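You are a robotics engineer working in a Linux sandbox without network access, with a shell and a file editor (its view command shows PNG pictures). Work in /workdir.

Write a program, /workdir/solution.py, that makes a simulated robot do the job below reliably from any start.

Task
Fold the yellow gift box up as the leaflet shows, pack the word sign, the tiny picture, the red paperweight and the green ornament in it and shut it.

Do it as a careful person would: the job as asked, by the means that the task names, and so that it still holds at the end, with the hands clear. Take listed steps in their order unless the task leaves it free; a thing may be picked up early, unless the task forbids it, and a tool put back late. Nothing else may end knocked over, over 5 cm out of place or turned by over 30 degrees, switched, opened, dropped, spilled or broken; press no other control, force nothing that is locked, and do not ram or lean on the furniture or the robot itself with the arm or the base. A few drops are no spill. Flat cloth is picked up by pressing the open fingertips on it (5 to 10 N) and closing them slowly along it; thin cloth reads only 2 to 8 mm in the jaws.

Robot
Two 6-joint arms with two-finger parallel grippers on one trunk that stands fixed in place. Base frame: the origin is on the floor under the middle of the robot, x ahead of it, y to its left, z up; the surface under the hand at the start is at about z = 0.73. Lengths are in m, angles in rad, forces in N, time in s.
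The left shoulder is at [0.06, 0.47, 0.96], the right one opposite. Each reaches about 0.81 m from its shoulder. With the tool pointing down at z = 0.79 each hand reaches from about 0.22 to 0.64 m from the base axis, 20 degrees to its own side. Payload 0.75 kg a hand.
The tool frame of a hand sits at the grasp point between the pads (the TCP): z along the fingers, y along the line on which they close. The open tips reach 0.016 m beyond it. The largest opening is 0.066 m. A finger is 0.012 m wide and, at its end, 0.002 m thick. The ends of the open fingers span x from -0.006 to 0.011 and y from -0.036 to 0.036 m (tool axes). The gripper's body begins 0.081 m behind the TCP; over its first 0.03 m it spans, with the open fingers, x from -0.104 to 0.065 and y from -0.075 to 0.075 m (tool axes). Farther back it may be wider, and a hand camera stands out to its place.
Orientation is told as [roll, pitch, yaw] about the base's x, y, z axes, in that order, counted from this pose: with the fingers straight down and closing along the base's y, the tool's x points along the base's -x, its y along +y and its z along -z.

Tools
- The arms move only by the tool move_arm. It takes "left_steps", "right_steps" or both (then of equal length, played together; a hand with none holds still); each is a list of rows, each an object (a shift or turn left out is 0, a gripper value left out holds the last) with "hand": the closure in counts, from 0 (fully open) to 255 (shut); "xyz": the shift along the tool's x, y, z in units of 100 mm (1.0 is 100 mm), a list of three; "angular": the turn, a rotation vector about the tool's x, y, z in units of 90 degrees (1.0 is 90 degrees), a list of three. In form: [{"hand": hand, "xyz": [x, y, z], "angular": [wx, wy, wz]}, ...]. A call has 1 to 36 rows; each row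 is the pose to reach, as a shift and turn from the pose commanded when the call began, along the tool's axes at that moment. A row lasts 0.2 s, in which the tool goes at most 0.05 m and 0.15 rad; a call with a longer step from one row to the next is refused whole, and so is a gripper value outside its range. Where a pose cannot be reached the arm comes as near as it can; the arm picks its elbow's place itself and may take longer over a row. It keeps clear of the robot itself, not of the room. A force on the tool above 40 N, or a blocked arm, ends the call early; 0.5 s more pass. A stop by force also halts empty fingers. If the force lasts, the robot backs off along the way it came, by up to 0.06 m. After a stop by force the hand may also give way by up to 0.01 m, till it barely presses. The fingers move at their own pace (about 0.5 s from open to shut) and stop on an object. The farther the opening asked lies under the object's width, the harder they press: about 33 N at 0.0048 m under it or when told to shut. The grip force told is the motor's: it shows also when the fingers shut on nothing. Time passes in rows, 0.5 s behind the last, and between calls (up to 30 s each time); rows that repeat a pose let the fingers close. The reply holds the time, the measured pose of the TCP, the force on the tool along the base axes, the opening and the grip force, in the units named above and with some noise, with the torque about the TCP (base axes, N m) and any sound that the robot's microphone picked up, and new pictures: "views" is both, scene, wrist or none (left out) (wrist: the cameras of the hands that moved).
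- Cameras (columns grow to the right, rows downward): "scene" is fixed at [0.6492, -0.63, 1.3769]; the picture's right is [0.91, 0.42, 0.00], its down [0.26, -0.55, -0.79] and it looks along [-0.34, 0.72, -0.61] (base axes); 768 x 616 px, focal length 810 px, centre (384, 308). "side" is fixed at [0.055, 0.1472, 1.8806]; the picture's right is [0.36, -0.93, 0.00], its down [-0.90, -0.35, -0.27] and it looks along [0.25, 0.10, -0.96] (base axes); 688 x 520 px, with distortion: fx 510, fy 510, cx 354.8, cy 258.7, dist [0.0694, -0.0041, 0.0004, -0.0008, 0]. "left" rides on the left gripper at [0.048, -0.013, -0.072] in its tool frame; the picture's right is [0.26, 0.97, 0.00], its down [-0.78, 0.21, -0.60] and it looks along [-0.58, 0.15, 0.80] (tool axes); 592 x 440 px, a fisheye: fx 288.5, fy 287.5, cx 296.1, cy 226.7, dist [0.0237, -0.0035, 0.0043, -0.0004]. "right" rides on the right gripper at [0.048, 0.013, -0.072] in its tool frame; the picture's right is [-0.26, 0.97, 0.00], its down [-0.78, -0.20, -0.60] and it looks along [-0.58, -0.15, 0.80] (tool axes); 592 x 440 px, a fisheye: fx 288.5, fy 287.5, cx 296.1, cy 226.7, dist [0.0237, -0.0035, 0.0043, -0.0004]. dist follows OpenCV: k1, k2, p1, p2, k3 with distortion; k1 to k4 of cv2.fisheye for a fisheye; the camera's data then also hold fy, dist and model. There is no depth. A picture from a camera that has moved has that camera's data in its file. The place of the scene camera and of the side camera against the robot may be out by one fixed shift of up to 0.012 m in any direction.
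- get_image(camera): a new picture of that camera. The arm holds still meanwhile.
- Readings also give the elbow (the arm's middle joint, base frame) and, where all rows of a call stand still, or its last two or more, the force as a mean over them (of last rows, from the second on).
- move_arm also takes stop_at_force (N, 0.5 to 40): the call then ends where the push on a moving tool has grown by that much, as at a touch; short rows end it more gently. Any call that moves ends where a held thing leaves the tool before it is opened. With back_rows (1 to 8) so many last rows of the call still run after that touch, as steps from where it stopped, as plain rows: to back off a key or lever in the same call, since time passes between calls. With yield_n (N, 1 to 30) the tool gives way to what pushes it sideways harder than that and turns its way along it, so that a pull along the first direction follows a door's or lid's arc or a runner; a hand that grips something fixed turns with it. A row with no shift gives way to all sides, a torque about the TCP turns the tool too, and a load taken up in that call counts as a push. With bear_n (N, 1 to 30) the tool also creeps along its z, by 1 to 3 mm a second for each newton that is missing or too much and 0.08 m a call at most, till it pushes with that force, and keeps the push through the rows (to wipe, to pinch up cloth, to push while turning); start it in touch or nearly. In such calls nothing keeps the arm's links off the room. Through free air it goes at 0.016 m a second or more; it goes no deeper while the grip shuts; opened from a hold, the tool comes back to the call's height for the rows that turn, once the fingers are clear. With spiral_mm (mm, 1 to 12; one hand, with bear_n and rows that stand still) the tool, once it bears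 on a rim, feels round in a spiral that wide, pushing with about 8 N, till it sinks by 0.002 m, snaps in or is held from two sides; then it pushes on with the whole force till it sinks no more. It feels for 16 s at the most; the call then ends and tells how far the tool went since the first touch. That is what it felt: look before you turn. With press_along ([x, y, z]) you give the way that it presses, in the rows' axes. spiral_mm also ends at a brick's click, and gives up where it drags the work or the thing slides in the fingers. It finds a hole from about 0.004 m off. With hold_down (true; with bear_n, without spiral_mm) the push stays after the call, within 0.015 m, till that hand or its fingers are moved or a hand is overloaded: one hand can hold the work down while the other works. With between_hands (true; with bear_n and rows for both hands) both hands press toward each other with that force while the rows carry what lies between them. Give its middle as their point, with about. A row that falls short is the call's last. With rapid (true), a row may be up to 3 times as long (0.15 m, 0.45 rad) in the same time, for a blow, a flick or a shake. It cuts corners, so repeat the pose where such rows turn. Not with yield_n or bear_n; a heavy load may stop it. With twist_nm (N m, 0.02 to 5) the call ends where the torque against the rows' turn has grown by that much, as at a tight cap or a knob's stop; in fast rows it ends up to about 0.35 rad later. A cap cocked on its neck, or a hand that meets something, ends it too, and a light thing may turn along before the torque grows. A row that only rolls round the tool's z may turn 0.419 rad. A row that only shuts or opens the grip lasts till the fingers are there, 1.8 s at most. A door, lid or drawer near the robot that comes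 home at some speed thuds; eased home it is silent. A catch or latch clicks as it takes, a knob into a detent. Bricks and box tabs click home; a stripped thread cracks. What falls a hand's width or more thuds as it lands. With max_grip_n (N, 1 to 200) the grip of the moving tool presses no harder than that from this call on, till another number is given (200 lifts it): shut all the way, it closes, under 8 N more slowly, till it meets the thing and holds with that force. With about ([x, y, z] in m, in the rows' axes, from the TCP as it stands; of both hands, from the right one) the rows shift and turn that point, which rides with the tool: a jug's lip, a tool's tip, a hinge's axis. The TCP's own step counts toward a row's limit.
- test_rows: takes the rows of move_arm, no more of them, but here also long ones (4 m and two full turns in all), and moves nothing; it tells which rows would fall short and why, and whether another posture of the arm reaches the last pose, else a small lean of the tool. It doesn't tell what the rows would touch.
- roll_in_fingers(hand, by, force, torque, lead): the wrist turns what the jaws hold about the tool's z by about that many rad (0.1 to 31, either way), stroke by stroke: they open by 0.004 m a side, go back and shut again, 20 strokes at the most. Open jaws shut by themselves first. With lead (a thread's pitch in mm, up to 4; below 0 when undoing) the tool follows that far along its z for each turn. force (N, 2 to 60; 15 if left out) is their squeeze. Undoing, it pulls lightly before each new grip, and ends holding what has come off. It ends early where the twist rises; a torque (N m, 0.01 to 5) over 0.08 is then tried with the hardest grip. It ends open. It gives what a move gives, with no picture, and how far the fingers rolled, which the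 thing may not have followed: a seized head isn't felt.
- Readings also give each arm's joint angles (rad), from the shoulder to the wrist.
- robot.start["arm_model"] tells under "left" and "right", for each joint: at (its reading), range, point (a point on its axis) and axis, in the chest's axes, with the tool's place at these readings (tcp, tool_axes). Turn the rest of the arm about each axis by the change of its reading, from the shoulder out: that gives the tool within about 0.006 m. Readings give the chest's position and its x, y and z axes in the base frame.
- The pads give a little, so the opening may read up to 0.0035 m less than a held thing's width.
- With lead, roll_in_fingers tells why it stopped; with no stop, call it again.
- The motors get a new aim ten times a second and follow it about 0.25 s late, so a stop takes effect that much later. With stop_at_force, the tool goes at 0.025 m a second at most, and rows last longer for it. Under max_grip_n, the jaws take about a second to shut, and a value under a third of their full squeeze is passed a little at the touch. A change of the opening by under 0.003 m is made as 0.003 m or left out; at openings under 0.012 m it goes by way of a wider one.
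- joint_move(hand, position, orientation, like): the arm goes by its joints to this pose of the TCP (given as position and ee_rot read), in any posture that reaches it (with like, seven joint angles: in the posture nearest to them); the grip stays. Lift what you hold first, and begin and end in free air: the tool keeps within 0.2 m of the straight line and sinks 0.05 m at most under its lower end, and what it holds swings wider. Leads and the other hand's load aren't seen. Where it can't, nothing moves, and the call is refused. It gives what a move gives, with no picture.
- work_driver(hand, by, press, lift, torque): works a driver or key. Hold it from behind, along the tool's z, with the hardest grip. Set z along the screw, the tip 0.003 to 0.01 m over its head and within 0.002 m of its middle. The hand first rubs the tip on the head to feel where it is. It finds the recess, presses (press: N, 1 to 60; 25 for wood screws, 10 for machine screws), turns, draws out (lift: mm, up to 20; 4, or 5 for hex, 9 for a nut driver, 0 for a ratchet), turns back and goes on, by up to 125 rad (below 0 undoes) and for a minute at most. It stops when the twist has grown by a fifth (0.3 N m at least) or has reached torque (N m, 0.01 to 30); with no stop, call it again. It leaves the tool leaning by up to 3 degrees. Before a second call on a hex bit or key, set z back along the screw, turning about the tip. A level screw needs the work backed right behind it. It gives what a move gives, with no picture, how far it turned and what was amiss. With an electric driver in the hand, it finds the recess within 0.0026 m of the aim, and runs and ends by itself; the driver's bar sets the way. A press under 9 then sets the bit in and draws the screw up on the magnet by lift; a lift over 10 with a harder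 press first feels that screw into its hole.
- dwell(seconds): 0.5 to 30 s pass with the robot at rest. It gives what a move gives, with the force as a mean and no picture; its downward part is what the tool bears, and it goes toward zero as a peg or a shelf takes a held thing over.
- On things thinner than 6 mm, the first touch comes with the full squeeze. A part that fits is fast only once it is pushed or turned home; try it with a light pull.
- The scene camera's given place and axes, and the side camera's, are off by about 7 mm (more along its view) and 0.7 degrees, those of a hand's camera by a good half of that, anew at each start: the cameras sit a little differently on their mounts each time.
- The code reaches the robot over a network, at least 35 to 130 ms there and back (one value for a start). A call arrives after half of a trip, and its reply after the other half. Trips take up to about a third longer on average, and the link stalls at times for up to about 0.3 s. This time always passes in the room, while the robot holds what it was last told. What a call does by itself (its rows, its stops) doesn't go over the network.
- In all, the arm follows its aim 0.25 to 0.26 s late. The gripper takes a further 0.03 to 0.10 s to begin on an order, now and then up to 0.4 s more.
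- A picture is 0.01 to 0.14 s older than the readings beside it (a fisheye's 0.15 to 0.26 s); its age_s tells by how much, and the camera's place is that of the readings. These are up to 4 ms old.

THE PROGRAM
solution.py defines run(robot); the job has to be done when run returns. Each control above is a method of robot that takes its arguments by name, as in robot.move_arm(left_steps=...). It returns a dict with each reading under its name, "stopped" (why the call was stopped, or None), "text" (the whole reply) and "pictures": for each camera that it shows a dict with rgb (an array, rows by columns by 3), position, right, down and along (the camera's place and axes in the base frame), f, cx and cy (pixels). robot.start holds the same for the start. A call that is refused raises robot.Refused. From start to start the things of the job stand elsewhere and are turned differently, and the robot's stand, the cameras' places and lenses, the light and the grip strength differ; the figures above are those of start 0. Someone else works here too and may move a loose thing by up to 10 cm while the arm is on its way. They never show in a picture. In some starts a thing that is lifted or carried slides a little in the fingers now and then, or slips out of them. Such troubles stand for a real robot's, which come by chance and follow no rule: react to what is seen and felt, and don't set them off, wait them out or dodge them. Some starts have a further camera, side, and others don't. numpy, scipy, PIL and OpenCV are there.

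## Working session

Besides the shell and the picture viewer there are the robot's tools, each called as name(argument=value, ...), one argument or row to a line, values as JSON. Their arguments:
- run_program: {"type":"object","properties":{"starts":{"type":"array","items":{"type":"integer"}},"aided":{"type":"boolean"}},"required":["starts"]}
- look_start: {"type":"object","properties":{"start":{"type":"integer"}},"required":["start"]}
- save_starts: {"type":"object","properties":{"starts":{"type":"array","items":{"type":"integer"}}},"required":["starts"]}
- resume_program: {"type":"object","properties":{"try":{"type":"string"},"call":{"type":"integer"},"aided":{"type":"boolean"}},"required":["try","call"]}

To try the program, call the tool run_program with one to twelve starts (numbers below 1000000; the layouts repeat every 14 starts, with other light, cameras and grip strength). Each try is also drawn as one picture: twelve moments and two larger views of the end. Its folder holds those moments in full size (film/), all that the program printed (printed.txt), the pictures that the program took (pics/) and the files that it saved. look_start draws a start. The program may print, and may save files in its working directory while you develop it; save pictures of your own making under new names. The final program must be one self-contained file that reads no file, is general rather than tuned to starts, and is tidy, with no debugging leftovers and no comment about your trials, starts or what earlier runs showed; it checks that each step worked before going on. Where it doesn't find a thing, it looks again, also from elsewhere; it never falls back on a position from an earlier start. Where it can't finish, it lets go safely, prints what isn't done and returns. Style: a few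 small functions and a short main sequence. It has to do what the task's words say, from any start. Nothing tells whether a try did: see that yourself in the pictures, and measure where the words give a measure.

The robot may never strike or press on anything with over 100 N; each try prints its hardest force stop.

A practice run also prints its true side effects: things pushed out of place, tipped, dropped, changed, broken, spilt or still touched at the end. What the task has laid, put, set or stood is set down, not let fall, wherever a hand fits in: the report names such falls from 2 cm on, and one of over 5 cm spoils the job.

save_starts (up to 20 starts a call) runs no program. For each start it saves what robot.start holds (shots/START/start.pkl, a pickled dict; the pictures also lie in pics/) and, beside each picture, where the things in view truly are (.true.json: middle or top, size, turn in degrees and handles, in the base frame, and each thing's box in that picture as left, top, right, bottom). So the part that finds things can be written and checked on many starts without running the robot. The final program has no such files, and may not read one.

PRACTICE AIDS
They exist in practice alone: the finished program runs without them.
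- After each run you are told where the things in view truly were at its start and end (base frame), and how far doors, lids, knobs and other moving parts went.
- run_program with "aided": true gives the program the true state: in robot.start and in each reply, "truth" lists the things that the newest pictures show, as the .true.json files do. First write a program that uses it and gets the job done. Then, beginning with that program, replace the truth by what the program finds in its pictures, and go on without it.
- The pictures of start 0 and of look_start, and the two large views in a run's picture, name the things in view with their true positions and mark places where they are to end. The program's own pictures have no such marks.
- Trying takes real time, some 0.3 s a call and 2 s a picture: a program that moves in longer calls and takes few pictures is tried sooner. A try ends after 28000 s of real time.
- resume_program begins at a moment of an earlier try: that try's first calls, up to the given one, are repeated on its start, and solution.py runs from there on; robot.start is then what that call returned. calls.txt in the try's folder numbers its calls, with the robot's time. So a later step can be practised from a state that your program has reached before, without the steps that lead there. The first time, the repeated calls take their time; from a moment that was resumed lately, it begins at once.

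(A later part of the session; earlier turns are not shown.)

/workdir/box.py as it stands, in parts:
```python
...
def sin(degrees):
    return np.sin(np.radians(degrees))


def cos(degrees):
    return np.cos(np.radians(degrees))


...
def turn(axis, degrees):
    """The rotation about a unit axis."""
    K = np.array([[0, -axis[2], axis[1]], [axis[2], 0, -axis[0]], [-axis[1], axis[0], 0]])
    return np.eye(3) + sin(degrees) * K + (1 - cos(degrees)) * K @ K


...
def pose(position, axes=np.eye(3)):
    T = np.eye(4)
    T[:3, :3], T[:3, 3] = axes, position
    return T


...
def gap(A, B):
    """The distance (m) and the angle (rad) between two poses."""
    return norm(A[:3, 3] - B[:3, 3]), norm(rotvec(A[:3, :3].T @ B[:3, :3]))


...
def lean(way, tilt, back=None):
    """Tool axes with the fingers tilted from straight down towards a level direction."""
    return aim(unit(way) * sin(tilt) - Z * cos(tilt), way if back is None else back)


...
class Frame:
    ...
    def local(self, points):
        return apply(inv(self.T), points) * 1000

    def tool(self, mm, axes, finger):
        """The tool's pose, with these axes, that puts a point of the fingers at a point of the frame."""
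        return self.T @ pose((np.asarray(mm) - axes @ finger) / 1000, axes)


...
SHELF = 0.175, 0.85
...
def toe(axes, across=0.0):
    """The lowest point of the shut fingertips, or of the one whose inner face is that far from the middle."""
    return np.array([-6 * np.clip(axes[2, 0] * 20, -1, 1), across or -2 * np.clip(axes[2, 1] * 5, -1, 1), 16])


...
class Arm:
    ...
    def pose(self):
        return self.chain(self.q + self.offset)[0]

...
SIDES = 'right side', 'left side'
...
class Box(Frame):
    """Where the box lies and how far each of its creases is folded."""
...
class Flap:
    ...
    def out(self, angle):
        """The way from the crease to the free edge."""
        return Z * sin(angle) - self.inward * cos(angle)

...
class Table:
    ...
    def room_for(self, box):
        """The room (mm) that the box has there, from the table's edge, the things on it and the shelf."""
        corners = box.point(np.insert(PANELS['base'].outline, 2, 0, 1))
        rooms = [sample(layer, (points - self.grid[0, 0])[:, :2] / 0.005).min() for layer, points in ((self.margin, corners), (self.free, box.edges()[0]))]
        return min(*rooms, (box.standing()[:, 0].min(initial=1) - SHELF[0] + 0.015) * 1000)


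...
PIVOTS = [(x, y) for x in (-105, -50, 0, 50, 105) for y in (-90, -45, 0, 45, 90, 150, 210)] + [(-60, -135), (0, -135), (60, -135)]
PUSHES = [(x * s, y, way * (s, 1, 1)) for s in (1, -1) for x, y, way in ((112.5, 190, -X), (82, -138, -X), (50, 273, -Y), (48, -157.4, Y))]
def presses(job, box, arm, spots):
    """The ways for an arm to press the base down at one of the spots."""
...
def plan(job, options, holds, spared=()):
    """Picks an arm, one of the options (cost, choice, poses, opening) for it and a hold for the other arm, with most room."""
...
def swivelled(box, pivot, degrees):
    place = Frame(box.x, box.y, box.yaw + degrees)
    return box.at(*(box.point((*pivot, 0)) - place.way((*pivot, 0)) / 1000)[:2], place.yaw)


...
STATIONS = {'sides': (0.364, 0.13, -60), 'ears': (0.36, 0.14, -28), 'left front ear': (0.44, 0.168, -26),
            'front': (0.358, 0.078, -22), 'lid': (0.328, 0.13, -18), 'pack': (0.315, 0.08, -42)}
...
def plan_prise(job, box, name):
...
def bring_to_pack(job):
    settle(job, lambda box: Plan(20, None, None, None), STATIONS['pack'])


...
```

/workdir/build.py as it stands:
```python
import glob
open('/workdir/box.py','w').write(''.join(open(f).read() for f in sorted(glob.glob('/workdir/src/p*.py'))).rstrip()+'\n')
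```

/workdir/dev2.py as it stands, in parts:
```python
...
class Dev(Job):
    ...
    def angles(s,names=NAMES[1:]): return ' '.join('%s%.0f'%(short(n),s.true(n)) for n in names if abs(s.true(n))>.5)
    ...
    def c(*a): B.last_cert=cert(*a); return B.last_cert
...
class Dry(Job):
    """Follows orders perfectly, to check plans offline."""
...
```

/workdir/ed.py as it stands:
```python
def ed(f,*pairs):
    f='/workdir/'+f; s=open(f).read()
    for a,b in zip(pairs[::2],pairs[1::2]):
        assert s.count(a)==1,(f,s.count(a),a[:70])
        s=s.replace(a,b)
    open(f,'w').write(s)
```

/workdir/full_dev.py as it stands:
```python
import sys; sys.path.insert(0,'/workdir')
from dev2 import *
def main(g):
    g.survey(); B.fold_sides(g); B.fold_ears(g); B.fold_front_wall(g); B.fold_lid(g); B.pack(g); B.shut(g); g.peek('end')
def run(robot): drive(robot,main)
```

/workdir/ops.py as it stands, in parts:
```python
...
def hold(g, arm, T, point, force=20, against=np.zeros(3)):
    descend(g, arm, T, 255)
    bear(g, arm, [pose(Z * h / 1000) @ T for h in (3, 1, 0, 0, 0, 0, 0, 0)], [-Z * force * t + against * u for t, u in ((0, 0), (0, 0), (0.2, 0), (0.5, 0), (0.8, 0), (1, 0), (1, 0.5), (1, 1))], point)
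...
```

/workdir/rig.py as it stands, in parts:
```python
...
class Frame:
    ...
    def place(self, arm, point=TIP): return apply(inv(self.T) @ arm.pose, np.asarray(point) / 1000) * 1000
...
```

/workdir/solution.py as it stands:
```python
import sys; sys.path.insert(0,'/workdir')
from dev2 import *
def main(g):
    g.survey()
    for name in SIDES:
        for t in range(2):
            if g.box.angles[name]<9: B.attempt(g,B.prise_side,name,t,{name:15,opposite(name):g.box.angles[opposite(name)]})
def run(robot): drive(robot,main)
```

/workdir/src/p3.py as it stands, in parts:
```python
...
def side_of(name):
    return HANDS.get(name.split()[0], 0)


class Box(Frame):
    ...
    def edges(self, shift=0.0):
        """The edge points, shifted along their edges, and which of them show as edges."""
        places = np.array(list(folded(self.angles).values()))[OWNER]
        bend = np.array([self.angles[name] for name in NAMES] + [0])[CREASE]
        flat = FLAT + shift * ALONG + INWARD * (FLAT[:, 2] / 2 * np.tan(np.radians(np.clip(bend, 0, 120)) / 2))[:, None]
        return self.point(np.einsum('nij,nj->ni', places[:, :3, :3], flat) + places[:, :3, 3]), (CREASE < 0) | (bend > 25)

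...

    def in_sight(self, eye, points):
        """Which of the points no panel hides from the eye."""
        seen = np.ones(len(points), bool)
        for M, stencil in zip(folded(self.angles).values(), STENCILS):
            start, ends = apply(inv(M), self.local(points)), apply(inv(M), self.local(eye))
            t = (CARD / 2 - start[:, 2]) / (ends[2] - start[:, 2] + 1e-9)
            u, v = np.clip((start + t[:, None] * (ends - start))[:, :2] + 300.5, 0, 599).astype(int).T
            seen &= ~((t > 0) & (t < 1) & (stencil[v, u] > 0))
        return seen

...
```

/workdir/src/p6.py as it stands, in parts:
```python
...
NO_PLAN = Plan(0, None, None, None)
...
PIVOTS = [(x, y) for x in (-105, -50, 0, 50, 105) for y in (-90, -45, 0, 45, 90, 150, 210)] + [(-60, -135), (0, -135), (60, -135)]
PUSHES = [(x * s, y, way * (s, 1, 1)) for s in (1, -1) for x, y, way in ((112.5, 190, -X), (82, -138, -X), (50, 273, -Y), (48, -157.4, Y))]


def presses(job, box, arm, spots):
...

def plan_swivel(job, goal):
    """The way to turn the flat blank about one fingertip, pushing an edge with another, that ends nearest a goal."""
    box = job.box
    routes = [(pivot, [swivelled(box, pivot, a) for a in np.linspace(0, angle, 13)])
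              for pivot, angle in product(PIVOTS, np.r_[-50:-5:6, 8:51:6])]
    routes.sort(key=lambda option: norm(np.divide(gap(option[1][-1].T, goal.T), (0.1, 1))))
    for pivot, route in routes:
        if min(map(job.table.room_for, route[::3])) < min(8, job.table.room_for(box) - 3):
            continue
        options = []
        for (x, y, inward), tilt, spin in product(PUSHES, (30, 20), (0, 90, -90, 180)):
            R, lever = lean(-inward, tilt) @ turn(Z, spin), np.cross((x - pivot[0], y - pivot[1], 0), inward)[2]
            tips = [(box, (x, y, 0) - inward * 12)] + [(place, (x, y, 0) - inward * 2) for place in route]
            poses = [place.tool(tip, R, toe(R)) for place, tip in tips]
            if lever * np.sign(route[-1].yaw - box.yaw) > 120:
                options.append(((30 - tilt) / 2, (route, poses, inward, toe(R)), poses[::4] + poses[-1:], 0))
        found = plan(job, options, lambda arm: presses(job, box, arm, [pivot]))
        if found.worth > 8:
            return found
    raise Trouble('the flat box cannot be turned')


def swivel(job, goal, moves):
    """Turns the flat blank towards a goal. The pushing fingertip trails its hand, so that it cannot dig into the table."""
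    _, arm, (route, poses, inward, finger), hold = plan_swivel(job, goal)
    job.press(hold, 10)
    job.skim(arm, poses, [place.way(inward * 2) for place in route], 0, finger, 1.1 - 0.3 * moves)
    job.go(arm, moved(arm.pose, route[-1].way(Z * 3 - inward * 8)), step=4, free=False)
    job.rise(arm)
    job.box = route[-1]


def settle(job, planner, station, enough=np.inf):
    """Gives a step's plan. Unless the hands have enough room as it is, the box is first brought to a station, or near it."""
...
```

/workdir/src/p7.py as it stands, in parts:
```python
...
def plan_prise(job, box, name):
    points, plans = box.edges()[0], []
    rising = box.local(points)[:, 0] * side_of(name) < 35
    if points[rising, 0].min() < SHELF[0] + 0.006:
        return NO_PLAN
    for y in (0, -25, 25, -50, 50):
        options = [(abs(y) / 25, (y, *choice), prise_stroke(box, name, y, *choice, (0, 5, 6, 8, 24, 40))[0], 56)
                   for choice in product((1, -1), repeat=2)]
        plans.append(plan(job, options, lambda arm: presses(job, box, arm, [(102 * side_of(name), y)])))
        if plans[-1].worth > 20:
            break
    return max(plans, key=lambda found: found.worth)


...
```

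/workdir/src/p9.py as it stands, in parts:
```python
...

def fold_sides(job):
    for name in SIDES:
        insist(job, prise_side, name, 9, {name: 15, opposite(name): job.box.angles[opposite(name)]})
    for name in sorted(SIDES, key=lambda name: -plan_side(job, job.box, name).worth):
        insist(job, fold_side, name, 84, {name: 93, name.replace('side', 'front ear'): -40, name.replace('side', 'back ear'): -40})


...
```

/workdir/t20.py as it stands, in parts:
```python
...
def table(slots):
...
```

```bash
cd /workdir; python3 - <<'E'
from ed import ed
ed('src/p6.py',"""PUSHES = [(x * s, y, way * (s, 1, 1)) for s in (1, -1) for x, y, way in ((112.5, 190, -X), (82, -138, -X), (50, 273, -Y), (48, -157.4, Y))]
""","""PUSHES = [(x * s, y, way * (s, 1, 1)) for s in (1, -1)
          for x, y, way in ((112.5, 190, -X), (112.5, 160, -X), (125, 52, -X), (82, -138, -X), (50, 273, -Y), (48, -157.4, Y))]
""",
"""def plan_swivel(job, goal):""","""def lies_flat(box, x, y):
    return abs(x) < 86 or y > 115 or box.angles[SIDES[x < 0]] < 5


def plan_swivel(job, goal):""",
"""np.r_[-50:-5:6, 8:51:6])]
""","""np.r_[-50:-5:6, 8:51:6]) if lies_flat(box, *pivot)]
""",
"""            if lever * np.sign(route[-1].yaw - box.yaw) > 120:
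""","""            if lever * np.sign(route[-1].yaw - box.yaw) > 120 and lies_flat(box, x, y):
""",
"options.append(((30 - tilt) / 2, (route","options.append(((30 - tilt) / 2 + abs(y - 190) / 50, (route")
ed('src/p9.py',"""def fold_sides(job):
""","""def fold_sides(job):
    settle(job, lambda box: min((plan_prise(job, box, name) for name in SIDES), key=lambda found: found.worth), STATIONS['sides'], 19)
""")
E
python3 build.py;  (W=3 timeout 560 python3 t9.py "fold_sides(g)" "[5,7,13,9,10,6]" | cut -c1-720)
```

```text
5:   plan_swivel 10 right piv [  0. 210.] to 0.339 0.047 -109 push [131.  52.  15.];   !! hands 8 ['settle', 'swivel', 'rise', 'go']
  plan_swivel 9 left piv [-50. -90.] to 0.355 0.066 -95 push [131.  52.  15.];FAILED Trouble('the left hand has no free way') [('f', 22), ('<module>', 1), ('fold_sides', 1806), ('w', 64), ('settle', 1190), ('swivel', 1171), ('skim', 923), ('descend', 912), ('fly', 901)]
 calls 39 near 8 t 17
7:   plan_swivel 12 left piv [   0. -135.] to 0.375 0.157 -76 push [-122.  190.   17.]; 0.375 0.157 -76 26r; 0.375 0.157 -76 28l; 0.375 0.157 -76 26r; 0.375 0.157 -76 26l; 0.375 0.157 -76 21r; calls 173 near 25 t 19
13:   plan_swivel 17 left piv [105.  45.] to 0.332 0.164 -48 push [122. 190.  17.];  plan_swivel 26 left piv [   0. -135.] to 0.351 0.137 -62 push [-122.  190.   17.];  plan_swivel 12 left piv [-50.   0.] to 0.357 0.141 -54 push [122. 190.  17.]; 0.357 0.141 -54 22r; 0.357 0.141 -54 27l; 0.357 0.141 -54 22r; 0.357 0.141 -54 23l; 0.357 0.141 -54 19r; calls 243 near 24 t 24
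9:   plan_swivel 19 left piv [-105.  -45.] to 0.386 0.113 -53 push [-118.  190.   15.]; 0.386 0.113 -53 24l; 0.386 0.113 -53 24l; 0.386 0.113 -53 25r; 0.386 0.113 -53 26l; 0.386 0.113 -53 19r; calls 173 near 24 t 18
10:   plan_swivel 19 right piv [ 50. 150.] to 0.360 0.128 -54 push [  91. -138.   17.]; 0.360 0.128 -54 25l; 0.360 0.128 -54 25l; 0.360 0.128 -54 26r; 0.360 0.128 -54 23l; 0.360 0.128 -54 21r; calls 173 near 29 t 16
6:   plan_swivel 28 left piv [-50. -45.] to 0.348 0.125 -53 push [-118.  190.   15.];  plan_swivel 29 left piv [105. -45.] to 0.363 0.128 -61 push [-122.  190.   17.]; 0.363 0.128 -61 28r; 0.363 0.128 -61 28l; 0.363 0.128 -61 28r; 0.363 0.128 -61 26l; 0.363 0.128 -61 21r; calls 208 near 26 t 18
```

```bash
cd /workdir; cat > t30.py <<'E'
from dev2 import *
from multiprocessing import Pool
g=Dry(5); box=g.box; job=g
def f(a):
    pivot,angle=a
    route=[swivelled(box, pivot, t) for t in np.linspace(0, angle, 13)]
    if min(map(g.table.room_for, route[::3]))<8: return
    pr=[round(plan_prise(g,route[-1],n).worth) for n in SIDES]
    if max(pr)<10: return
    options = []
    for (x, y, inward), tilt, spin in product(PUSHES, (30, 20), (0, 90, -90, 180)):
        R, lever = lean(-inward, tilt) @ turn(Z, spin), np.cross((x - pivot[0], y - pivot[1], 0), inward)[2]
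        tips = [(box, (x, y, 0) - inward * 12)] + [(place, (x, y, 0) - inward * 2) for place in route]
        poses = [place.tool(tip, R, toe(R)) for place, tip in tips]
        if lever * np.sign(route[-1].yaw - box.yaw) > 120: options.append(((30 - tilt) / 2, (x,y,tilt), poses[::4] + poses[-1:], 0))
    found = plan(job, options, lambda arm: presses(job, box, arm, [pivot]))
    if found.worth>5: return pivot,angle,'%.3f %.3f %.0f'%(route[-1].x,route[-1].y,route[-1].yaw),pr,round(found.worth),found.arm.name,found.choice
if __name__=='__main__':
    for r in Pool(2).map(f,list(product(PIVOTS,(-20,-14,-8,8,14,20,26)))):
        if r: print(*r)
E
time python3 t30.py
```

```text
(-105, -90) 14 0.350 0.001 -75 [0, 29] 13 right (125, 52, 30)
(-105, -90) 20 0.357 0.013 -69 [29, 29] 9 right (125, 52, 20)
(-50, -90) 26 0.339 0.020 -63 [0, 29] 9 right (125, 52, 20)
real	0m10.615s
user	0m18.700s
sys	0m0.220s
```

```bash
cd /workdir; python3 - <<'E'
from ed import ed
ed('src/p9.py',"""    settle(job, lambda box: min((plan_prise(job, box, name) for name in SIDES), key=lambda found: found.worth), STATIONS['sides'], 19)
""","")
ed('src/p6.py',"""    routes.sort(key=lambda option: norm(np.divide(gap(option[1][-1].T, goal.T), (0.1, 1))))
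""","""    routes.sort(key=lambda option: norm(np.divide(gap(option[1][-1].T, goal.T), (0.1, 1))) + option[1][-1].under_shelf())
""")
ed('src/p3.py',"""    def in_sight(self""","""    def under_shelf(self):
        return self.edges()[0][:, 0].min() < SHELF[0] + 0.006

    def in_sight(self""")
ed('src/p7.py',"""    points, plans = box.edges()[0], []
    rising = box.local(points)[:, 0] * side_of(name) < 35
    if points[rising, 0].min() < SHELF[0] + 0.006:
        return NO_PLAN
""","""    if box.under_shelf():
        return NO_PLAN
    plans = []
""")
E
python3 build.py;  (W=3 timeout 560 python3 t9.py "fold_sides(g)" "[5,7,13,0,2,3]" | cut -c1-720)
```

```text
5:   plan_swivel 10 right piv [  0. 210.] to 0.339 0.047 -109 push [131.  52.  15.];   !! hands 8 ['settle', 'swivel', 'rise', 'go']
  plan_swivel 9 left piv [-50. -90.] to 0.355 0.066 -95 push [131.  52.  15.];right side: the left hand has no free way
  plan_swivel 10 left piv [-50. 210.] to 0.344 -0.027 -89 push [-133.   52.   16.];   !! hands 7 ['settle', 'swivel', 'rise', 'go']
   !! hands 6 ['settle', 'swivel', 'rise', 'go']
   !! hands 5 ['settle', 'swivel', 'rise', 'go']
   !! hands 5 ['settle', 'swivel', 'rise', 'go']
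   !! hands 5 ['settle', 'let_go', 'withdraw', 'go']
   !! hands 5 ['settle', 'let_go', 'withdraw', 'go']
   !! hands 5 ['settle', 'let_go', 'withdraw', 'go']
   !! hands 8 ['settle', 'let_go', 'withdraw', 'go']
left side: the flat box cannot be turned
 0.344 -0.027 -89 26l; 0.344 -0.027 -89 17r; calls 135 near 5 t 79
7:  0.356 0.200 -56 25l;  plan_swivel 12 left piv [   0. -135.] to 0.375 0.157 -76 push [-122.  190.   17.]; 0.375 0.157 -76 26r; 0.375 0.157 -76 26l; 0.375 0.157 -76 21r; calls 173 near 25 t 16
13:  0.364 0.205 -74 27l;  plan_swivel 18 left piv [  60. -135.] to 0.384 0.174 -88 push [-122.  160.   17.];  plan_swivel 16 left piv [50.  0.] to 0.357 0.166 -56 push [118. 160.  15.];  plan_swivel 27 left piv [   0. -135.] to 0.372 0.137 -70 push [-122.  190.   17.]; 0.372 0.137 -70 22r; 0.372 0.137 -70 26l; 0.372 0.137 -70 21r; calls 243 near 29 t 33
0:   plan_swivel 28 left piv [ 50. -45.] to 0.366 0.131 -55 push [-118.  190.   15.]; 0.366 0.131 -55 26l; 0.366 0.131 -55 27r; 0.366 0.131 -55 25l; 0.366 0.131 -55 20r; calls 173 near 25 t 12
2:   plan_swivel 29 left piv [105. -45.] to 0.357 0.118 -61 push [-118.  190.   15.]; 0.357 0.118 -61 28l; 0.357 0.118 -61 29r; 0.357 0.118 -61 26r; 0.357 0.118 -61 25l; calls 173 near 31 t 14
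3:   plan_swivel 29 left piv [105. -45.] to 0.358 0.131 -68 push [-118.  190.   15.]; 0.358 0.131 -68 28l; 0.358 0.131 -68 29r; 0.358 0.131 -68 26l; 0.358 0.131 -68 21r; calls 173 near 28 t 12
```

```bash
cd /workdir; cat > t30.py <<'E'
from dev2 import *
from multiprocessing import Pool
g=Dry(5); box=g.box; job=g
def f(a):
    pivot,angle=a
    route=[swivelled(box, pivot, t) for t in np.linspace(0, angle, 13)]
    if min(map(g.table.room_for, route[::3]))<8: return
    hr=(route[-1].edges()[0][:,0].min()-SHELF[0])*1000
    if hr<2: return
    options = []
    for (x, y, inward), (swing,tilt), spin in product(PUSHES, ((0,30),(0,20),(90,30),(-90,30),(130,30),(-130,30)), (0, 90, -90, 180)):
        R, lever = lean(turn(Z,swing)@-inward, tilt) @ turn(Z, spin), np.cross((x - pivot[0], y - pivot[1], 0), inward)[2]
        tips = [(box, (x, y, 0) - inward * 12)] + [(place, (x, y, 0) - inward * 2) for place in route]
        poses = [place.tool(tip, R, toe(R)) for place, tip in tips]
        if lever * np.sign(route[-1].yaw - box.yaw) > 120: options.append(((30 - tilt) / 2+abs(swing)/30, (x,y,swing,tilt,spin), poses[::4] + poses[-1:], 0))
    found = plan(job, options, lambda arm: presses(job, box, arm, [pivot]))
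    if found.worth>5: return pivot,angle,'%.3f %.3f %.0f hr %.0f'%(route[-1].x,route[-1].y,route[-1].yaw,hr),round(found.worth),found.arm.name,found.choice,[round(plan_prise(g,route[-1],n).worth) for n in SIDES]
if __name__=='__main__':
    for r in Pool(2).map(f,list(product(PIVOTS,(-20,-14,-8,8,14,20,26,32,50)))):
        if r: print(*r)
E
time python3 t30.py
```

```text
(-105, -90) 14 0.350 0.001 -75 hr 5 23 right (112.5, 190, 90, 30, 0) [0, 0]
(-105, -90) 20 0.357 0.013 -69 hr 9 22 right (112.5, 160, 90, 30, 0) [29, 29]
(-105, -90) 26 0.363 0.026 -63 hr 14 7 right (112.5, 160, 90, 30, -90) [25, 29]
(-105, -90) 50 0.374 0.083 -39 hr 37 5 right (125, 52, 90, 30, 0) [0, 24]
(-105, -45) 14 0.351 -0.010 -75 hr 6 23 right (112.5, 190, 90, 30, 0) [29, 29]
(-105, -45) 20 0.360 -0.002 -69 hr 12 22 right (112.5, 160, 90, 30, 0) [29, 29]
(-105, -45) 26 0.368 0.006 -63 hr 19 16 right (112.5, 160, 90, 30, -90) [21, 29]
(-105, 0) 14 0.353 -0.021 -75 hr 8 23 right (112.5, 190, 90, 30, 0) [29, 29]
(-105, 45) 8 0.342 -0.030 -81 hr 2 23 right (112.5, 190, 90, 30, 0) [0, 0]
(105, 0) -8 0.342 -0.025 -97 hr 3 27 left (-112.5, 190, -90, 30, 0) [0, 0]
(105, 45) -8 0.342 -0.019 -97 hr 4 27 left (-112.5, 190, -90, 30, 0) [0, 0]
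real	0m11.389s
user	0m20.684s
sys	0m0.188s
```

```bash
cd /workdir; python3 - <<'E'
from ed import ed
ed('src/p6.py',"(112.5, 160, -X), (125, 52, -X), ","(112.5, 160, -X), ",
"""def lies_flat(box, x, y):
    return abs(x) < 86 or y > 115 or box.angles[SIDES[x < 0]] < 5


""","",
"""    routes = [(pivot, [swivelled(box, pivot, a) for a in np.linspace(0, angle, 13)])
              for pivot, angle in product(PIVOTS, np.r_[-50:-5:6, 8:51:6]) if lies_flat(box, *pivot)]
""","""    pivots = [(x, y) for x, y in PIVOTS if abs(x) < 86 or y > 115 or box.angles[SIDES[x < 0]] < 5]
    routes = [(pivot, [swivelled(box, pivot, a) for a in np.linspace(0, angle, 13)]) for pivot, angle in product(pivots, np.r_[-50:-5:6, 8:51:6])]
""",
" and lies_flat(box, x, y):",":",
"""        for (x, y, inward), tilt, spin in product(PUSHES, (30, 20), (0, 90, -90, 180)):
            R, lever = lean(-inward, tilt) @ turn(Z, spin), np.cross((x - pivot[0], y - pivot[1], 0), inward)[2]
            tips = [(box, (x, y, 0) - inward * 12)] + [(place, (x, y, 0) - inward * 2) for place in route]
            poses = [place.tool(tip, R, toe(R)) for place, tip in tips]
            if lever * np.sign(route[-1].yaw - box.yaw) > 120:
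                options.append(((30 - tilt) / 2 + abs(y - 190) / 50, (route, poses, inward, toe(R)), poses[::4] + poses[-1:], 0))
""","""        for (x, y, inward), (swing, tilt), spin in product(PUSHES, ((0, 30), (0, 20), (90, 30), (-90, 30)), (0, 90, -90, 180)):
            if np.cross((x - pivot[0], y - pivot[1], 0), inward)[2] * np.sign(route[-1].yaw - box.yaw) > 120:
                R = lean(turn(Z, swing) @ -inward, tilt) @ turn(Z, spin)
                tips = [(box, (x, y, 0) - inward * 12)] + [(place, (x, y, 0) - inward * 2) for place in route]
                poses = [place.tool(tip, R, toe(R)) for place, tip in tips]
                options.append(((30 - tilt) / 2 + abs(swing) / 15, (route, poses, inward, toe(R)), poses[::4] + poses[-1:], 0))
""",
"The pushing fingertip trails its hand, so that it cannot dig into the table.","The pushing fingertip never leads its hand, so that it cannot dig into the table.")
E
python3 build.py;  (W=3 timeout 560 python3 t9.py "fold_sides(g)" "[5,7,13,9,10,6]" | cut -c1-720)
```

```text
5:   plan_swivel 18 right piv [-105.  -90.] to 0.357 0.013 -69 push [124. 157.  17.]; 0.357 0.013 -69 29l; 0.357 0.013 -69 29r; 0.357 0.013 -69 26r; 0.357 0.013 -69 25l; calls 173 near 27 t 30
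7:  0.356 0.200 -56 25l;  plan_swivel 12 left piv [   0. -135.] to 0.375 0.157 -76 push [-122.  160.   17.]; 0.375 0.157 -76 26r; 0.375 0.157 -76 26l; 0.375 0.157 -76 21r; calls 173 near 25 t 19
13:  0.364 0.205 -74 27l;  plan_swivel 18 left piv [  60. -135.] to 0.384 0.174 -88 push [-122.  160.   17.];  plan_swivel 10 left piv [50. 45.] to 0.367 0.149 -62 push [ -94. -135.   17.]; 0.367 0.149 -62 23r; 0.367 0.149 -62 26l;  carry ; 0.364 0.130 -60 21r; calls 220 near 26 t 26
9:   plan_swivel 23 right piv [-105.    0.] to 0.366 0.128 -53 push [  94. -141.   17.]; 0.366 0.128 -53 25l; 0.366 0.128 -53 25r; 0.366 0.128 -53 25l; 0.366 0.128 -53 19r; calls 173 near 24 t 16
10:   plan_swivel 26 right piv [ 50. 150.] to 0.360 0.128 -54 push [  91. -138.   17.]; 0.360 0.128 -54 25l; 0.360 0.128 -54 26r; 0.360 0.128 -54 23l; 0.360 0.128 -54 21r; calls 173 near 29 t 13
6:   plan_swivel 27 left piv [  0. -45.] to 0.369 0.153 -59 push [-118.  190.   15.]; 0.369 0.153 -59 28l;  plan_swivel 12 left piv [ -60. -135.] to 0.371 0.133 -67 push [-122.  190.   17.]; 0.371 0.133 -67 21r; 0.371 0.133 -67 26l; 0.371 0.133 -67 18r; calls 208 near 30 t 16
```

```bash
cd /workdir; (W=3 timeout 280 python3 t9.py "fold_sides(g);fold_ears(g);fold_front_wall(g);fold_lid(g)" "[5,9]" | cut -c1-1000);  (W=3 timeout 280 python3 t9.py "PACKED();pack(g);shut(g)" "[0,2]" | cut -c1-900)
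```

```text
5:   plan_swivel 18 right piv [-105.  -90.] to 0.357 0.013 -69 push [124. 157.  17.]; 0.357 0.013 -69 29l; 0.357 0.013 -69 29r; 0.357 0.013 -69 26r; 0.357 0.013 -69 25l;  carry ; 0.360 0.140 -28 25r; 0.360 0.140 -28 25l; 0.360 0.140 -28 27l;  carry ; 0.440 0.153 -26 10r;  carry ; 0.358 0.078 -22 21r;  carry ; 0.328 0.130 -18 12l; 0.328 0.130 -18 15l; 0.328 0.130 -18 15l; 0.328 0.130 -18 15l; 0.328 0.130 -18 16l; 0.328 0.130 -18 15l; calls 546 near 16 t 55
9:   plan_swivel 23 right piv [-105.    0.] to 0.366 0.128 -53 push [  94. -141.   17.]; 0.366 0.128 -53 25l; 0.366 0.128 -53 25r; 0.366 0.128 -53 25l; 0.366 0.128 -53 19r;  carry ; 0.360 0.140 -28 23r; 0.360 0.140 -28 25l; 0.360 0.140 -28 27l;  carry ; 0.440 0.153 -26 10r;  carry ; 0.358 0.078 -22 21r;  carry ; 0.328 0.130 -18 12l; 0.328 0.130 -18 15l; 0.328 0.130 -18 15l; 0.328 0.130 -18 15l; 0.328 0.130 -18 16l; 0.328 0.130 -18 15l; calls 546 near 16 t 59
0:  0.315 0.080 -42 ;sign r [ 0.2  0.3 -0.9] [ 0.  1.  0.  0.  0. -1.]; 0.315 0.080 -42 ;pict r [ 0.3  0.1 -0.9] [-1.   0.   0.1 -0.1  0.3 -0.9]; 0.315 0.080 -42 ;pape r [ 0.  0. -1.] [ 0.  1.  0.  0.  0. -1.]; 0.315 0.080 -42 ;orna r [-0.1  0.1 -1. ] [ 0.9  0.5  0.1  0.   0.2 -1. ]; 0.315 0.080 -42 ; 0.315 0.080 -42 24l;   !! hands 8 ['shut_lid', 'tuck_in', 'fly', 'go']
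   !! hands 8 ['shut_lid', 'tuck_in', 'fly', 'go']
 calls 175 near 8 t 23
2:  0.315 0.080 -42 ;word sign NONE; 0.315 0.080 -42 ;sign r [ 0.2  0.3 -0.9] [-0.  -1.   0.  -0.2  0.  -1. ]; 0.315 0.080 -42 ;pict r [ 0.5  0.2 -0.9] [-1.   0.   0.1 -0.1  0.5 -0.9]; 0.315 0.080 -42 ;pape r [ 0.1  0.1 -1. ] [ 0.  1.  0.  0.  0. -1.]; 0.315 0.080 -42 ;orna r [-0.   0.2 -1. ] [ 0.9  0.5  0.1  0.   0.2 -1. ]; 0.315 0.080 -42 ; 0.315 0.080 -42 24l;   !! hands 8 ['shut_lid', 'tuck_in', 'fly', 'go']
   !! hands 8 ['shut_lid', 'tuck_in', 'fly', 'go']
 calls 188 near 8 t 25
```

```bash
cd /workdir; cat > t31.py <<'E'
from dev2 import *
from multiprocessing import Pool
A={'front':89,'top':80,'inner':99,'left side':88,'right side':88,'left front ear':90,'right front ear':90,'left back ear':97,'right back ear':97,'back':6,'lid':4,'tuck':62,'left wing':98,'right wing':98}
def f(a):
    n,(dx,dy,dw)=a; g=Dry(n); g.box=Box(0.315+dx,0.08+dy,-42+dw,A); out=[]; c=B.carry
    def carry(job,goal): c(job,goal); out.append('%s %s -> %.3f %.3f %.0f'%(job.hold.arm.name[0],job.box.local(job.hold.pose[:3,3]).round(),job.box.x,job.box.y,job.box.yaw))
    B.carry=carry
    try: B.bring_to_pack(g)
    except Trouble as t: out.append('TROUBLE %s'%t)
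    B.carry=c
    return n,dx,dy,dw,round(g.table.room_for(Box(0.315+dx,0.08+dy,-42+dw,A))),out,round(g.near)
if __name__=='__main__':
    for r in Pool(2).map(f,[(0,(round(.09*cos(a),3),round(.09*sin(a),3),w)) for a in range(0,360,45) for w in (0,)]+[(0,(-.083,.044,2)),(0,(-.07,0,20)),(0,(-.07,0,-20))]): print(*r)
E
time python3 t31.py
```

```text
0 0.09 0.0 0 8 ['l [67. -7. 39.] -> 0.315 0.080 -42'] 60
0 0.064 0.064 0 70 ['l [ 5. 23. 39.] -> 0.315 0.080 -42'] 60
0 0.0 0.09 0 43 ['l [-60.  -0.  39.] -> 0.315 0.080 -42'] 60
0 -0.064 0.064 0 -21 ['r [-51. -62.  36.] -> 0.315 0.080 -42'] 60
0 -0.09 0.0 0 -47 ['r [ -25. -127.   33.] -> 0.315 0.080 -42'] 60
0 -0.064 -0.064 0 -29 ['r [  31. -157.   38.] -> 0.315 0.080 -42'] 60
0 -0.0 -0.09 0 7 ['l [  60. -134.   39.] -> 0.315 0.080 -42'] 60
0 0.064 -0.064 0 -18 ['l [ 90. -72.  39.] -> 0.315 0.080 -42'] 60
0 -0.083 0.044 2 -40 ['r [-47. -88.  33.] -> 0.315 0.080 -42'] 60
0 -0.07 0 20 -26 ['l [ -24. -108.   38.] -> 0.315 0.080 -42'] 60
0 -0.07 0 -20 -19 ['r [ 23. -95.  36.] -> 0.315 0.080 -42'] 60
real	0m11.484s
user	0m18.465s
sys	0m0.276s
```

```bash
cd /workdir; cp full_dev.py solution.py; cp box.py box_094.py; grep -n "peek" box.py
```

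```text
(no output)
```

run_program(
  starts=[28,29,30,33,34,35,36,37,38,39,40,41],
  aided=true,
)

```text
start 28: the program ran to its end; ended at 2975 s after 853 calls; force stops 0; side effects: none; picture: runs/094_start28/film.png
truly, at the start (base frame, m): yellow gift box middle [0.325, 0.118, 0.731], turned -18.0 degrees; word sign middle [0.516, -0.037, 0.75], turned -32.0 degrees; yellow gift box inside top [0.326, 0.119, 0.733], turned -18.0 degrees; tiny picture middle [0.594, -0.103, 0.748], turned -46.0 degrees; red paperweight middle [0.451, -0.113, 0.751], turned -24.0 degrees; green ornament middle [0.526, -0.171, 0.75], turned -58.0 degrees; yellow gift box back wall middle [0.353, 0.204, 0.731], turned to -0.0 degrees (shut 90.0, open 0.0); yellow gift box right back ear middle [0.452, 0.171, 0.731], turned to 0.0 degrees (shut 90.0, open 0.0); yellow gift box lid middle [0.379, 0.285, 0.731], turned to 0.0 degrees (shut 90.0, open 0.0); yellow gift box right side middle [0.425, 0.086, 0.731], turned to 0.0 degrees (shut 90.0, open 0.0); yellow gift box right lid wing middle [0.47, 0.258, 0.731], turned to 0.0 degrees (shut 90.0, open 0.0); yellow gift box left back ear middle [0.253, 0.235, 0.731], turned to 0.0 degrees (shut 90.0, open 0.0); yellow gift box left lid wing middle [0.288, 0.316, 0.731], turned to 0.0 degrees (shut 90.0, open 0.0); yellow gift box left side middle [0.225, 0.15, 0.731], turned to 0.0 degrees (shut 90.0, open 0.0); yellow gift box front wall middle [0.297, 0.032, 0.731], turned to -0.0 degrees (shut 90.0, open 0.0); yellow gift box lid flap middle [0.403, 0.361, 0.731], turned to 0.0 degrees (shut 90.0, open 0.0)
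truly, at the end (base frame, m): yellow gift box middle [0.323, 0.128, 0.731], turned -19.0 degrees; word sign middle [0.517, -0.038, 0.75], turned -32.0 degrees; yellow gift box inside top [0.324, 0.129, 0.733], turned -19.0 degrees; tiny picture middle [0.594, -0.104, 0.748], turned -46.0 degrees; red paperweight middle [0.451, -0.114, 0.751], turned -24.0 degrees; green ornament middle [0.527, -0.172, 0.75], turned -58.0 degrees; yellow gift box lid flap middle [0.391, 0.329, 0.851], turned to -3.0 degrees (shut 90.0, open 0.0); yellow gift box left lid wing middle [0.29, 0.289, 0.812], turned to 82.0 degrees (shut 90.0, open 0.0); yellow gift box lid middle [0.371, 0.27, 0.8], turned to -0.7 degrees (shut 90.0, open 0.0); yellow gift box right lid wing middle [0.447, 0.237, 0.812], turned to 82.0 degrees (shut 90.0, open 0.0); yellow gift box left back ear middle [0.283, 0.209, 0.751], turned to 99.2 degrees (shut 90.0, open 0.0); yellow gift box back wall middle [0.351, 0.209, 0.744], turned to 41.0 degrees (shut 90.0, open 0.0); yellow gift box left side middle [0.242, 0.155, 0.751], turned to 88.7 degrees (shut 90.0, open 0.0); yellow gift box right back ear middle [0.405, 0.172, 0.751], turned to 89.6 degrees (shut 90.0, open 0.0); yellow gift box wall top middle [0.302, 0.064, 0.771], turned to 82.6 degrees (shut 90.0, open 0.0); yellow gift box right side middle [0.404, 0.101, 0.751], turned to 90.7 degrees (shut 90.0, open 0.0)
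truly, parts that move: yellow gift box back wall turns from 90 (shut) to 0 (open) degrees: -0 at the start, -1.8 to 47.1 on the way, 41 at the end; yellow gift box right back ear turns from 90 (shut) to 0 (open) degrees: 0 at the start, -64.5 to 151.1 on the way, 89.6 at the end; yellow gift box lid turns from 90 (shut) to 0 (open) degrees: 0 at the start, -6.7 to 25.7 on the way, -0.7 at the end; yellow gift box right side turns from 90 (shut) to 0 (open) degrees: 0 at the start, 0 to 156.1 on the way, 90.7 at the end; yellow gift box right lid wing turns from 90 (shut) to 0 (open) degrees: 0 at the start, 0 to 138.5 on the way, 82 at the end; yellow gift box left back ear turns from 90 (shut) to 0 (open) degrees: 0 at the start, -75.2 to 166.8 on the way, 99.2 at the end; yellow gift box left lid wing turns from 90 (shut) to 0 (open) degrees: 0 at the start, -0.1 to 138.6 on the way, 82 at the end; yellow gift box left side turns from 90 (shut) to 0 (open) degrees: 0 at the start, -0.1 to 159.4 on the way, 88.7 at the end
tuck: the left hand has no free way
tuck: the left hand has no free way
tuck: the left hand has no free way
tuck: the left hand has no free way
tuck: the left hand has no free way
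tuck: the left hand has no free way
tuck: the left hand has no free way
FAILED Trouble('the crease of the tuck is not folded')

start 29: the program ran to its end; ended at 3568 s after 1072 calls; force stops 1, the hardest at 47 N; side effects: none; picture: runs/094_start29/film.png
truly, at the start (base frame, m): yellow gift box middle [0.292, 0.093, 0.731], turned -47.0 degrees; word sign middle [0.559, -0.056, 0.75], turned -60.0 degrees; yellow gift box inside top [0.293, 0.094, 0.733], turned -47.0 degrees; tiny picture middle [0.596, -0.151, 0.748], turned -74.0 degrees; red paperweight middle [0.466, -0.092, 0.751], turned -52.0 degrees; green ornament middle [0.504, -0.179, 0.75], turned -86.0 degrees; gift board middle [0.53, -0.113, 0.734], turned -66.0 degrees; yellow gift box back wall middle [0.358, 0.154, 0.731], turned to -0.0 degrees (shut 90.0, open 0.0); yellow gift box right front ear middle [0.296, -0.046, 0.731], turned to 0.0 degrees (shut 90.0, open 0.0); yellow gift box right back ear middle [0.429, 0.076, 0.731], turned to 0.0 degrees (shut 90.0, open 0.0); yellow gift box left back ear middle [0.287, 0.231, 0.731], turned to 0.0 degrees (shut 90.0, open 0.0); yellow gift box right side middle [0.363, 0.015, 0.731], turned to 0.0 degrees (shut 90.0, open 0.0); yellow gift box lid middle [0.421, 0.211, 0.731], turned to -0.0 degrees (shut 90.0, open 0.0); yellow gift box left side middle [0.221, 0.17, 0.731], turned to 0.0 degrees (shut 90.0, open 0.0); yellow gift box front wall middle [0.225, 0.032, 0.731], turned to -0.0 degrees (shut 90.0, open 0.0); yellow gift box right lid wing middle [0.488, 0.143, 0.731], turned to 0.0 degrees (shut 90.0, open 0.0)
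truly, at the end (base frame, m): yellow gift box middle [0.308, 0.064, 0.731], turned -43.0 degrees; word sign middle [0.281, 0.062, 0.744], turned -43.0 degrees; yellow gift box inside top [0.31, 0.065, 0.733], turned -43.0 degrees; tiny picture middle [0.302, 0.1, 0.742], turned -42.0 degrees; red paperweight middle [0.327, 0.022, 0.745], turned -132.0 degrees; green ornament middle [0.357, 0.068, 0.744], turned 76.0 degrees; yellow gift box left back ear middle [0.307, 0.156, 0.751], turned to 89.3 degrees (shut 90.0, open 0.0); yellow gift box left lid wing middle [0.253, 0.121, 0.753], turned to 94.1 degrees (shut 90.0, open 0.0); yellow gift box left side middle [0.245, 0.122, 0.751], turned to 89.6 degrees (shut 90.0, open 0.0); yellow gift box back wall middle [0.357, 0.117, 0.751], turned to 87.6 degrees (shut 90.0, open 0.0); yellow gift box lid middle [0.313, 0.069, 0.767], turned to 95.3 degrees (shut 90.0, open 0.0); yellow gift box right back ear middle [0.4, 0.07, 0.751], turned to 90.4 degrees (shut 90.0, open 0.0); yellow gift box left front ear middle [0.218, 0.056, 0.751], turned to 89.5 degrees (shut 90.0, open 0.0); yellow gift box wall top middle [0.263, 0.014, 0.771], turned to 80.1 degrees (shut 90.0, open 0.0); yellow gift box lid flap middle [0.268, 0.02, 0.749], turned to 84.3 degrees (shut 90.0, open 0.0); yellow gift box inner wall middle [0.265, 0.017, 0.753], turned to 98.7 degrees (shut 90.0, open 0.0)
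truly, parts that move: yellow gift box back wall turns from 90 (shut) to 0 (open) degrees: -0 at the start, -0.5 to 90.6 on the way, 87.6 at the end; yellow gift box right front ear turns from 90 (shut) to 0 (open) degrees: 0 at the start, -70.9 to 149.6 on the way, 89.5 at the end; yellow gift box right back ear turns from 90 (shut) to 0 (open) degrees: 0 at the start, -70.9 to 151.5 on the way, 90.4 at the end; yellow gift box left back ear turns from 90 (shut) to 0 (open) degrees: 0 at the start, -67.2 to 141 on the way, 89.3 at the end; yellow gift box right side turns from 90 (shut) to 0 (open) degrees: 0 at the start, -0.1 to 158 on the way, 89.6 at the end; yellow gift box lid turns from 90 (shut) to 0 (open) degrees: -0 at the start, -0.3 to 95.3 on the way, 95.3 at the end; yellow gift box left side turns from 90 (shut) to 0 (open) degrees: 0 at the start, -0.1 to 156.9 on the way, 89.6 at the end; yellow gift box front wall turns from 90 (shut) to 0 (open) degrees: -0 at the start, -0.2 to 91.7 on the way, 89.3 at the end
lid: a hand was stopped by force

start 30: the program ran to its end; ended at 3512 s after 1037 calls; force stops 0; side effects: none; picture: runs/094_start30/film.png
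truly, at the start (base frame, m): yellow gift box middle [0.311, 0.103, 0.731], turned -35.0 degrees; word sign middle [0.566, -0.016, 0.75], turned -58.0 degrees; yellow gift box inside top [0.312, 0.104, 0.733], turned -35.0 degrees; tiny picture middle [0.607, -0.11, 0.748], turned -72.0 degrees; red paperweight middle [0.474, -0.056, 0.751], turned -50.0 degrees; green ornament middle [0.516, -0.141, 0.75], turned -84.0 degrees; yellow gift box back wall middle [0.363, 0.177, 0.731], turned to -0.0 degrees (shut 90.0, open 0.0); yellow gift box right side middle [0.397, 0.042, 0.731], turned to 0.0 degrees (shut 90.0, open 0.0); yellow gift box left side middle [0.225, 0.164, 0.731], turned to 0.0 degrees (shut 90.0, open 0.0); yellow gift box right back ear middle [0.448, 0.116, 0.731], turned to 0.0 degrees (shut 90.0, open 0.0); yellow gift box front wall middle [0.259, 0.029, 0.731], turned to -0.0 degrees (shut 90.0, open 0.0); yellow gift box left back ear middle [0.277, 0.237, 0.731], turned to 0.0 degrees (shut 90.0, open 0.0); yellow gift box wall top middle [0.246, 0.011, 0.731], turned to -0.0 degrees (shut 90.0, open 0.0); yellow gift box lid middle [0.412, 0.246, 0.731], turned to 0.0 degrees (shut 90.0, open 0.0); yellow gift box right front ear middle [0.344, -0.032, 0.731], turned to 0.0 degrees (shut 90.0, open 0.0); yellow gift box left front ear middle [0.173, 0.089, 0.731], turned to 0.0 degrees (shut 90.0, open 0.0)
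truly, at the end (base frame, m): yellow gift box middle [0.314, 0.07, 0.731], turned -42.0 degrees; word sign middle [0.287, 0.07, 0.744], turned -43.0 degrees; yellow gift box inside top [0.315, 0.071, 0.733], turned -42.0 degrees; tiny picture middle [0.311, 0.108, 0.742], turned -42.0 degrees; red paperweight middle [0.339, 0.026, 0.745], turned 47.0 degrees; green ornament middle [0.363, 0.072, 0.744], turned 45.0 degrees; yellow gift box left back ear middle [0.312, 0.162, 0.751], turned to 89.5 degrees (shut 90.0, open 0.0); yellow gift box left lid wing middle [0.258, 0.127, 0.753], turned to 93.7 degrees (shut 90.0, open 0.0); yellow gift box left side middle [0.251, 0.127, 0.751], turned to 89.7 degrees (shut 90.0, open 0.0); yellow gift box back wall middle [0.362, 0.123, 0.751], turned to 87.1 degrees (shut 90.0, open 0.0); yellow gift box lid middle [0.319, 0.075, 0.767], turned to 95.8 degrees (shut 90.0, open 0.0); yellow gift box right back ear middle [0.406, 0.078, 0.751], turned to 89.4 degrees (shut 90.0, open 0.0); yellow gift box left front ear middle [0.224, 0.06, 0.751], turned to 89.5 degrees (shut 90.0, open 0.0); yellow gift box wall top middle [0.269, 0.019, 0.771], turned to 80.8 degrees (shut 90.0, open 0.0); yellow gift box right front ear middle [0.315, -0.021, 0.751], turned to 89.5 degrees (shut 90.0, open 0.0); yellow gift box lid flap middle [0.275, 0.026, 0.749], turned to 83.6 degrees (shut 90.0, open 0.0)
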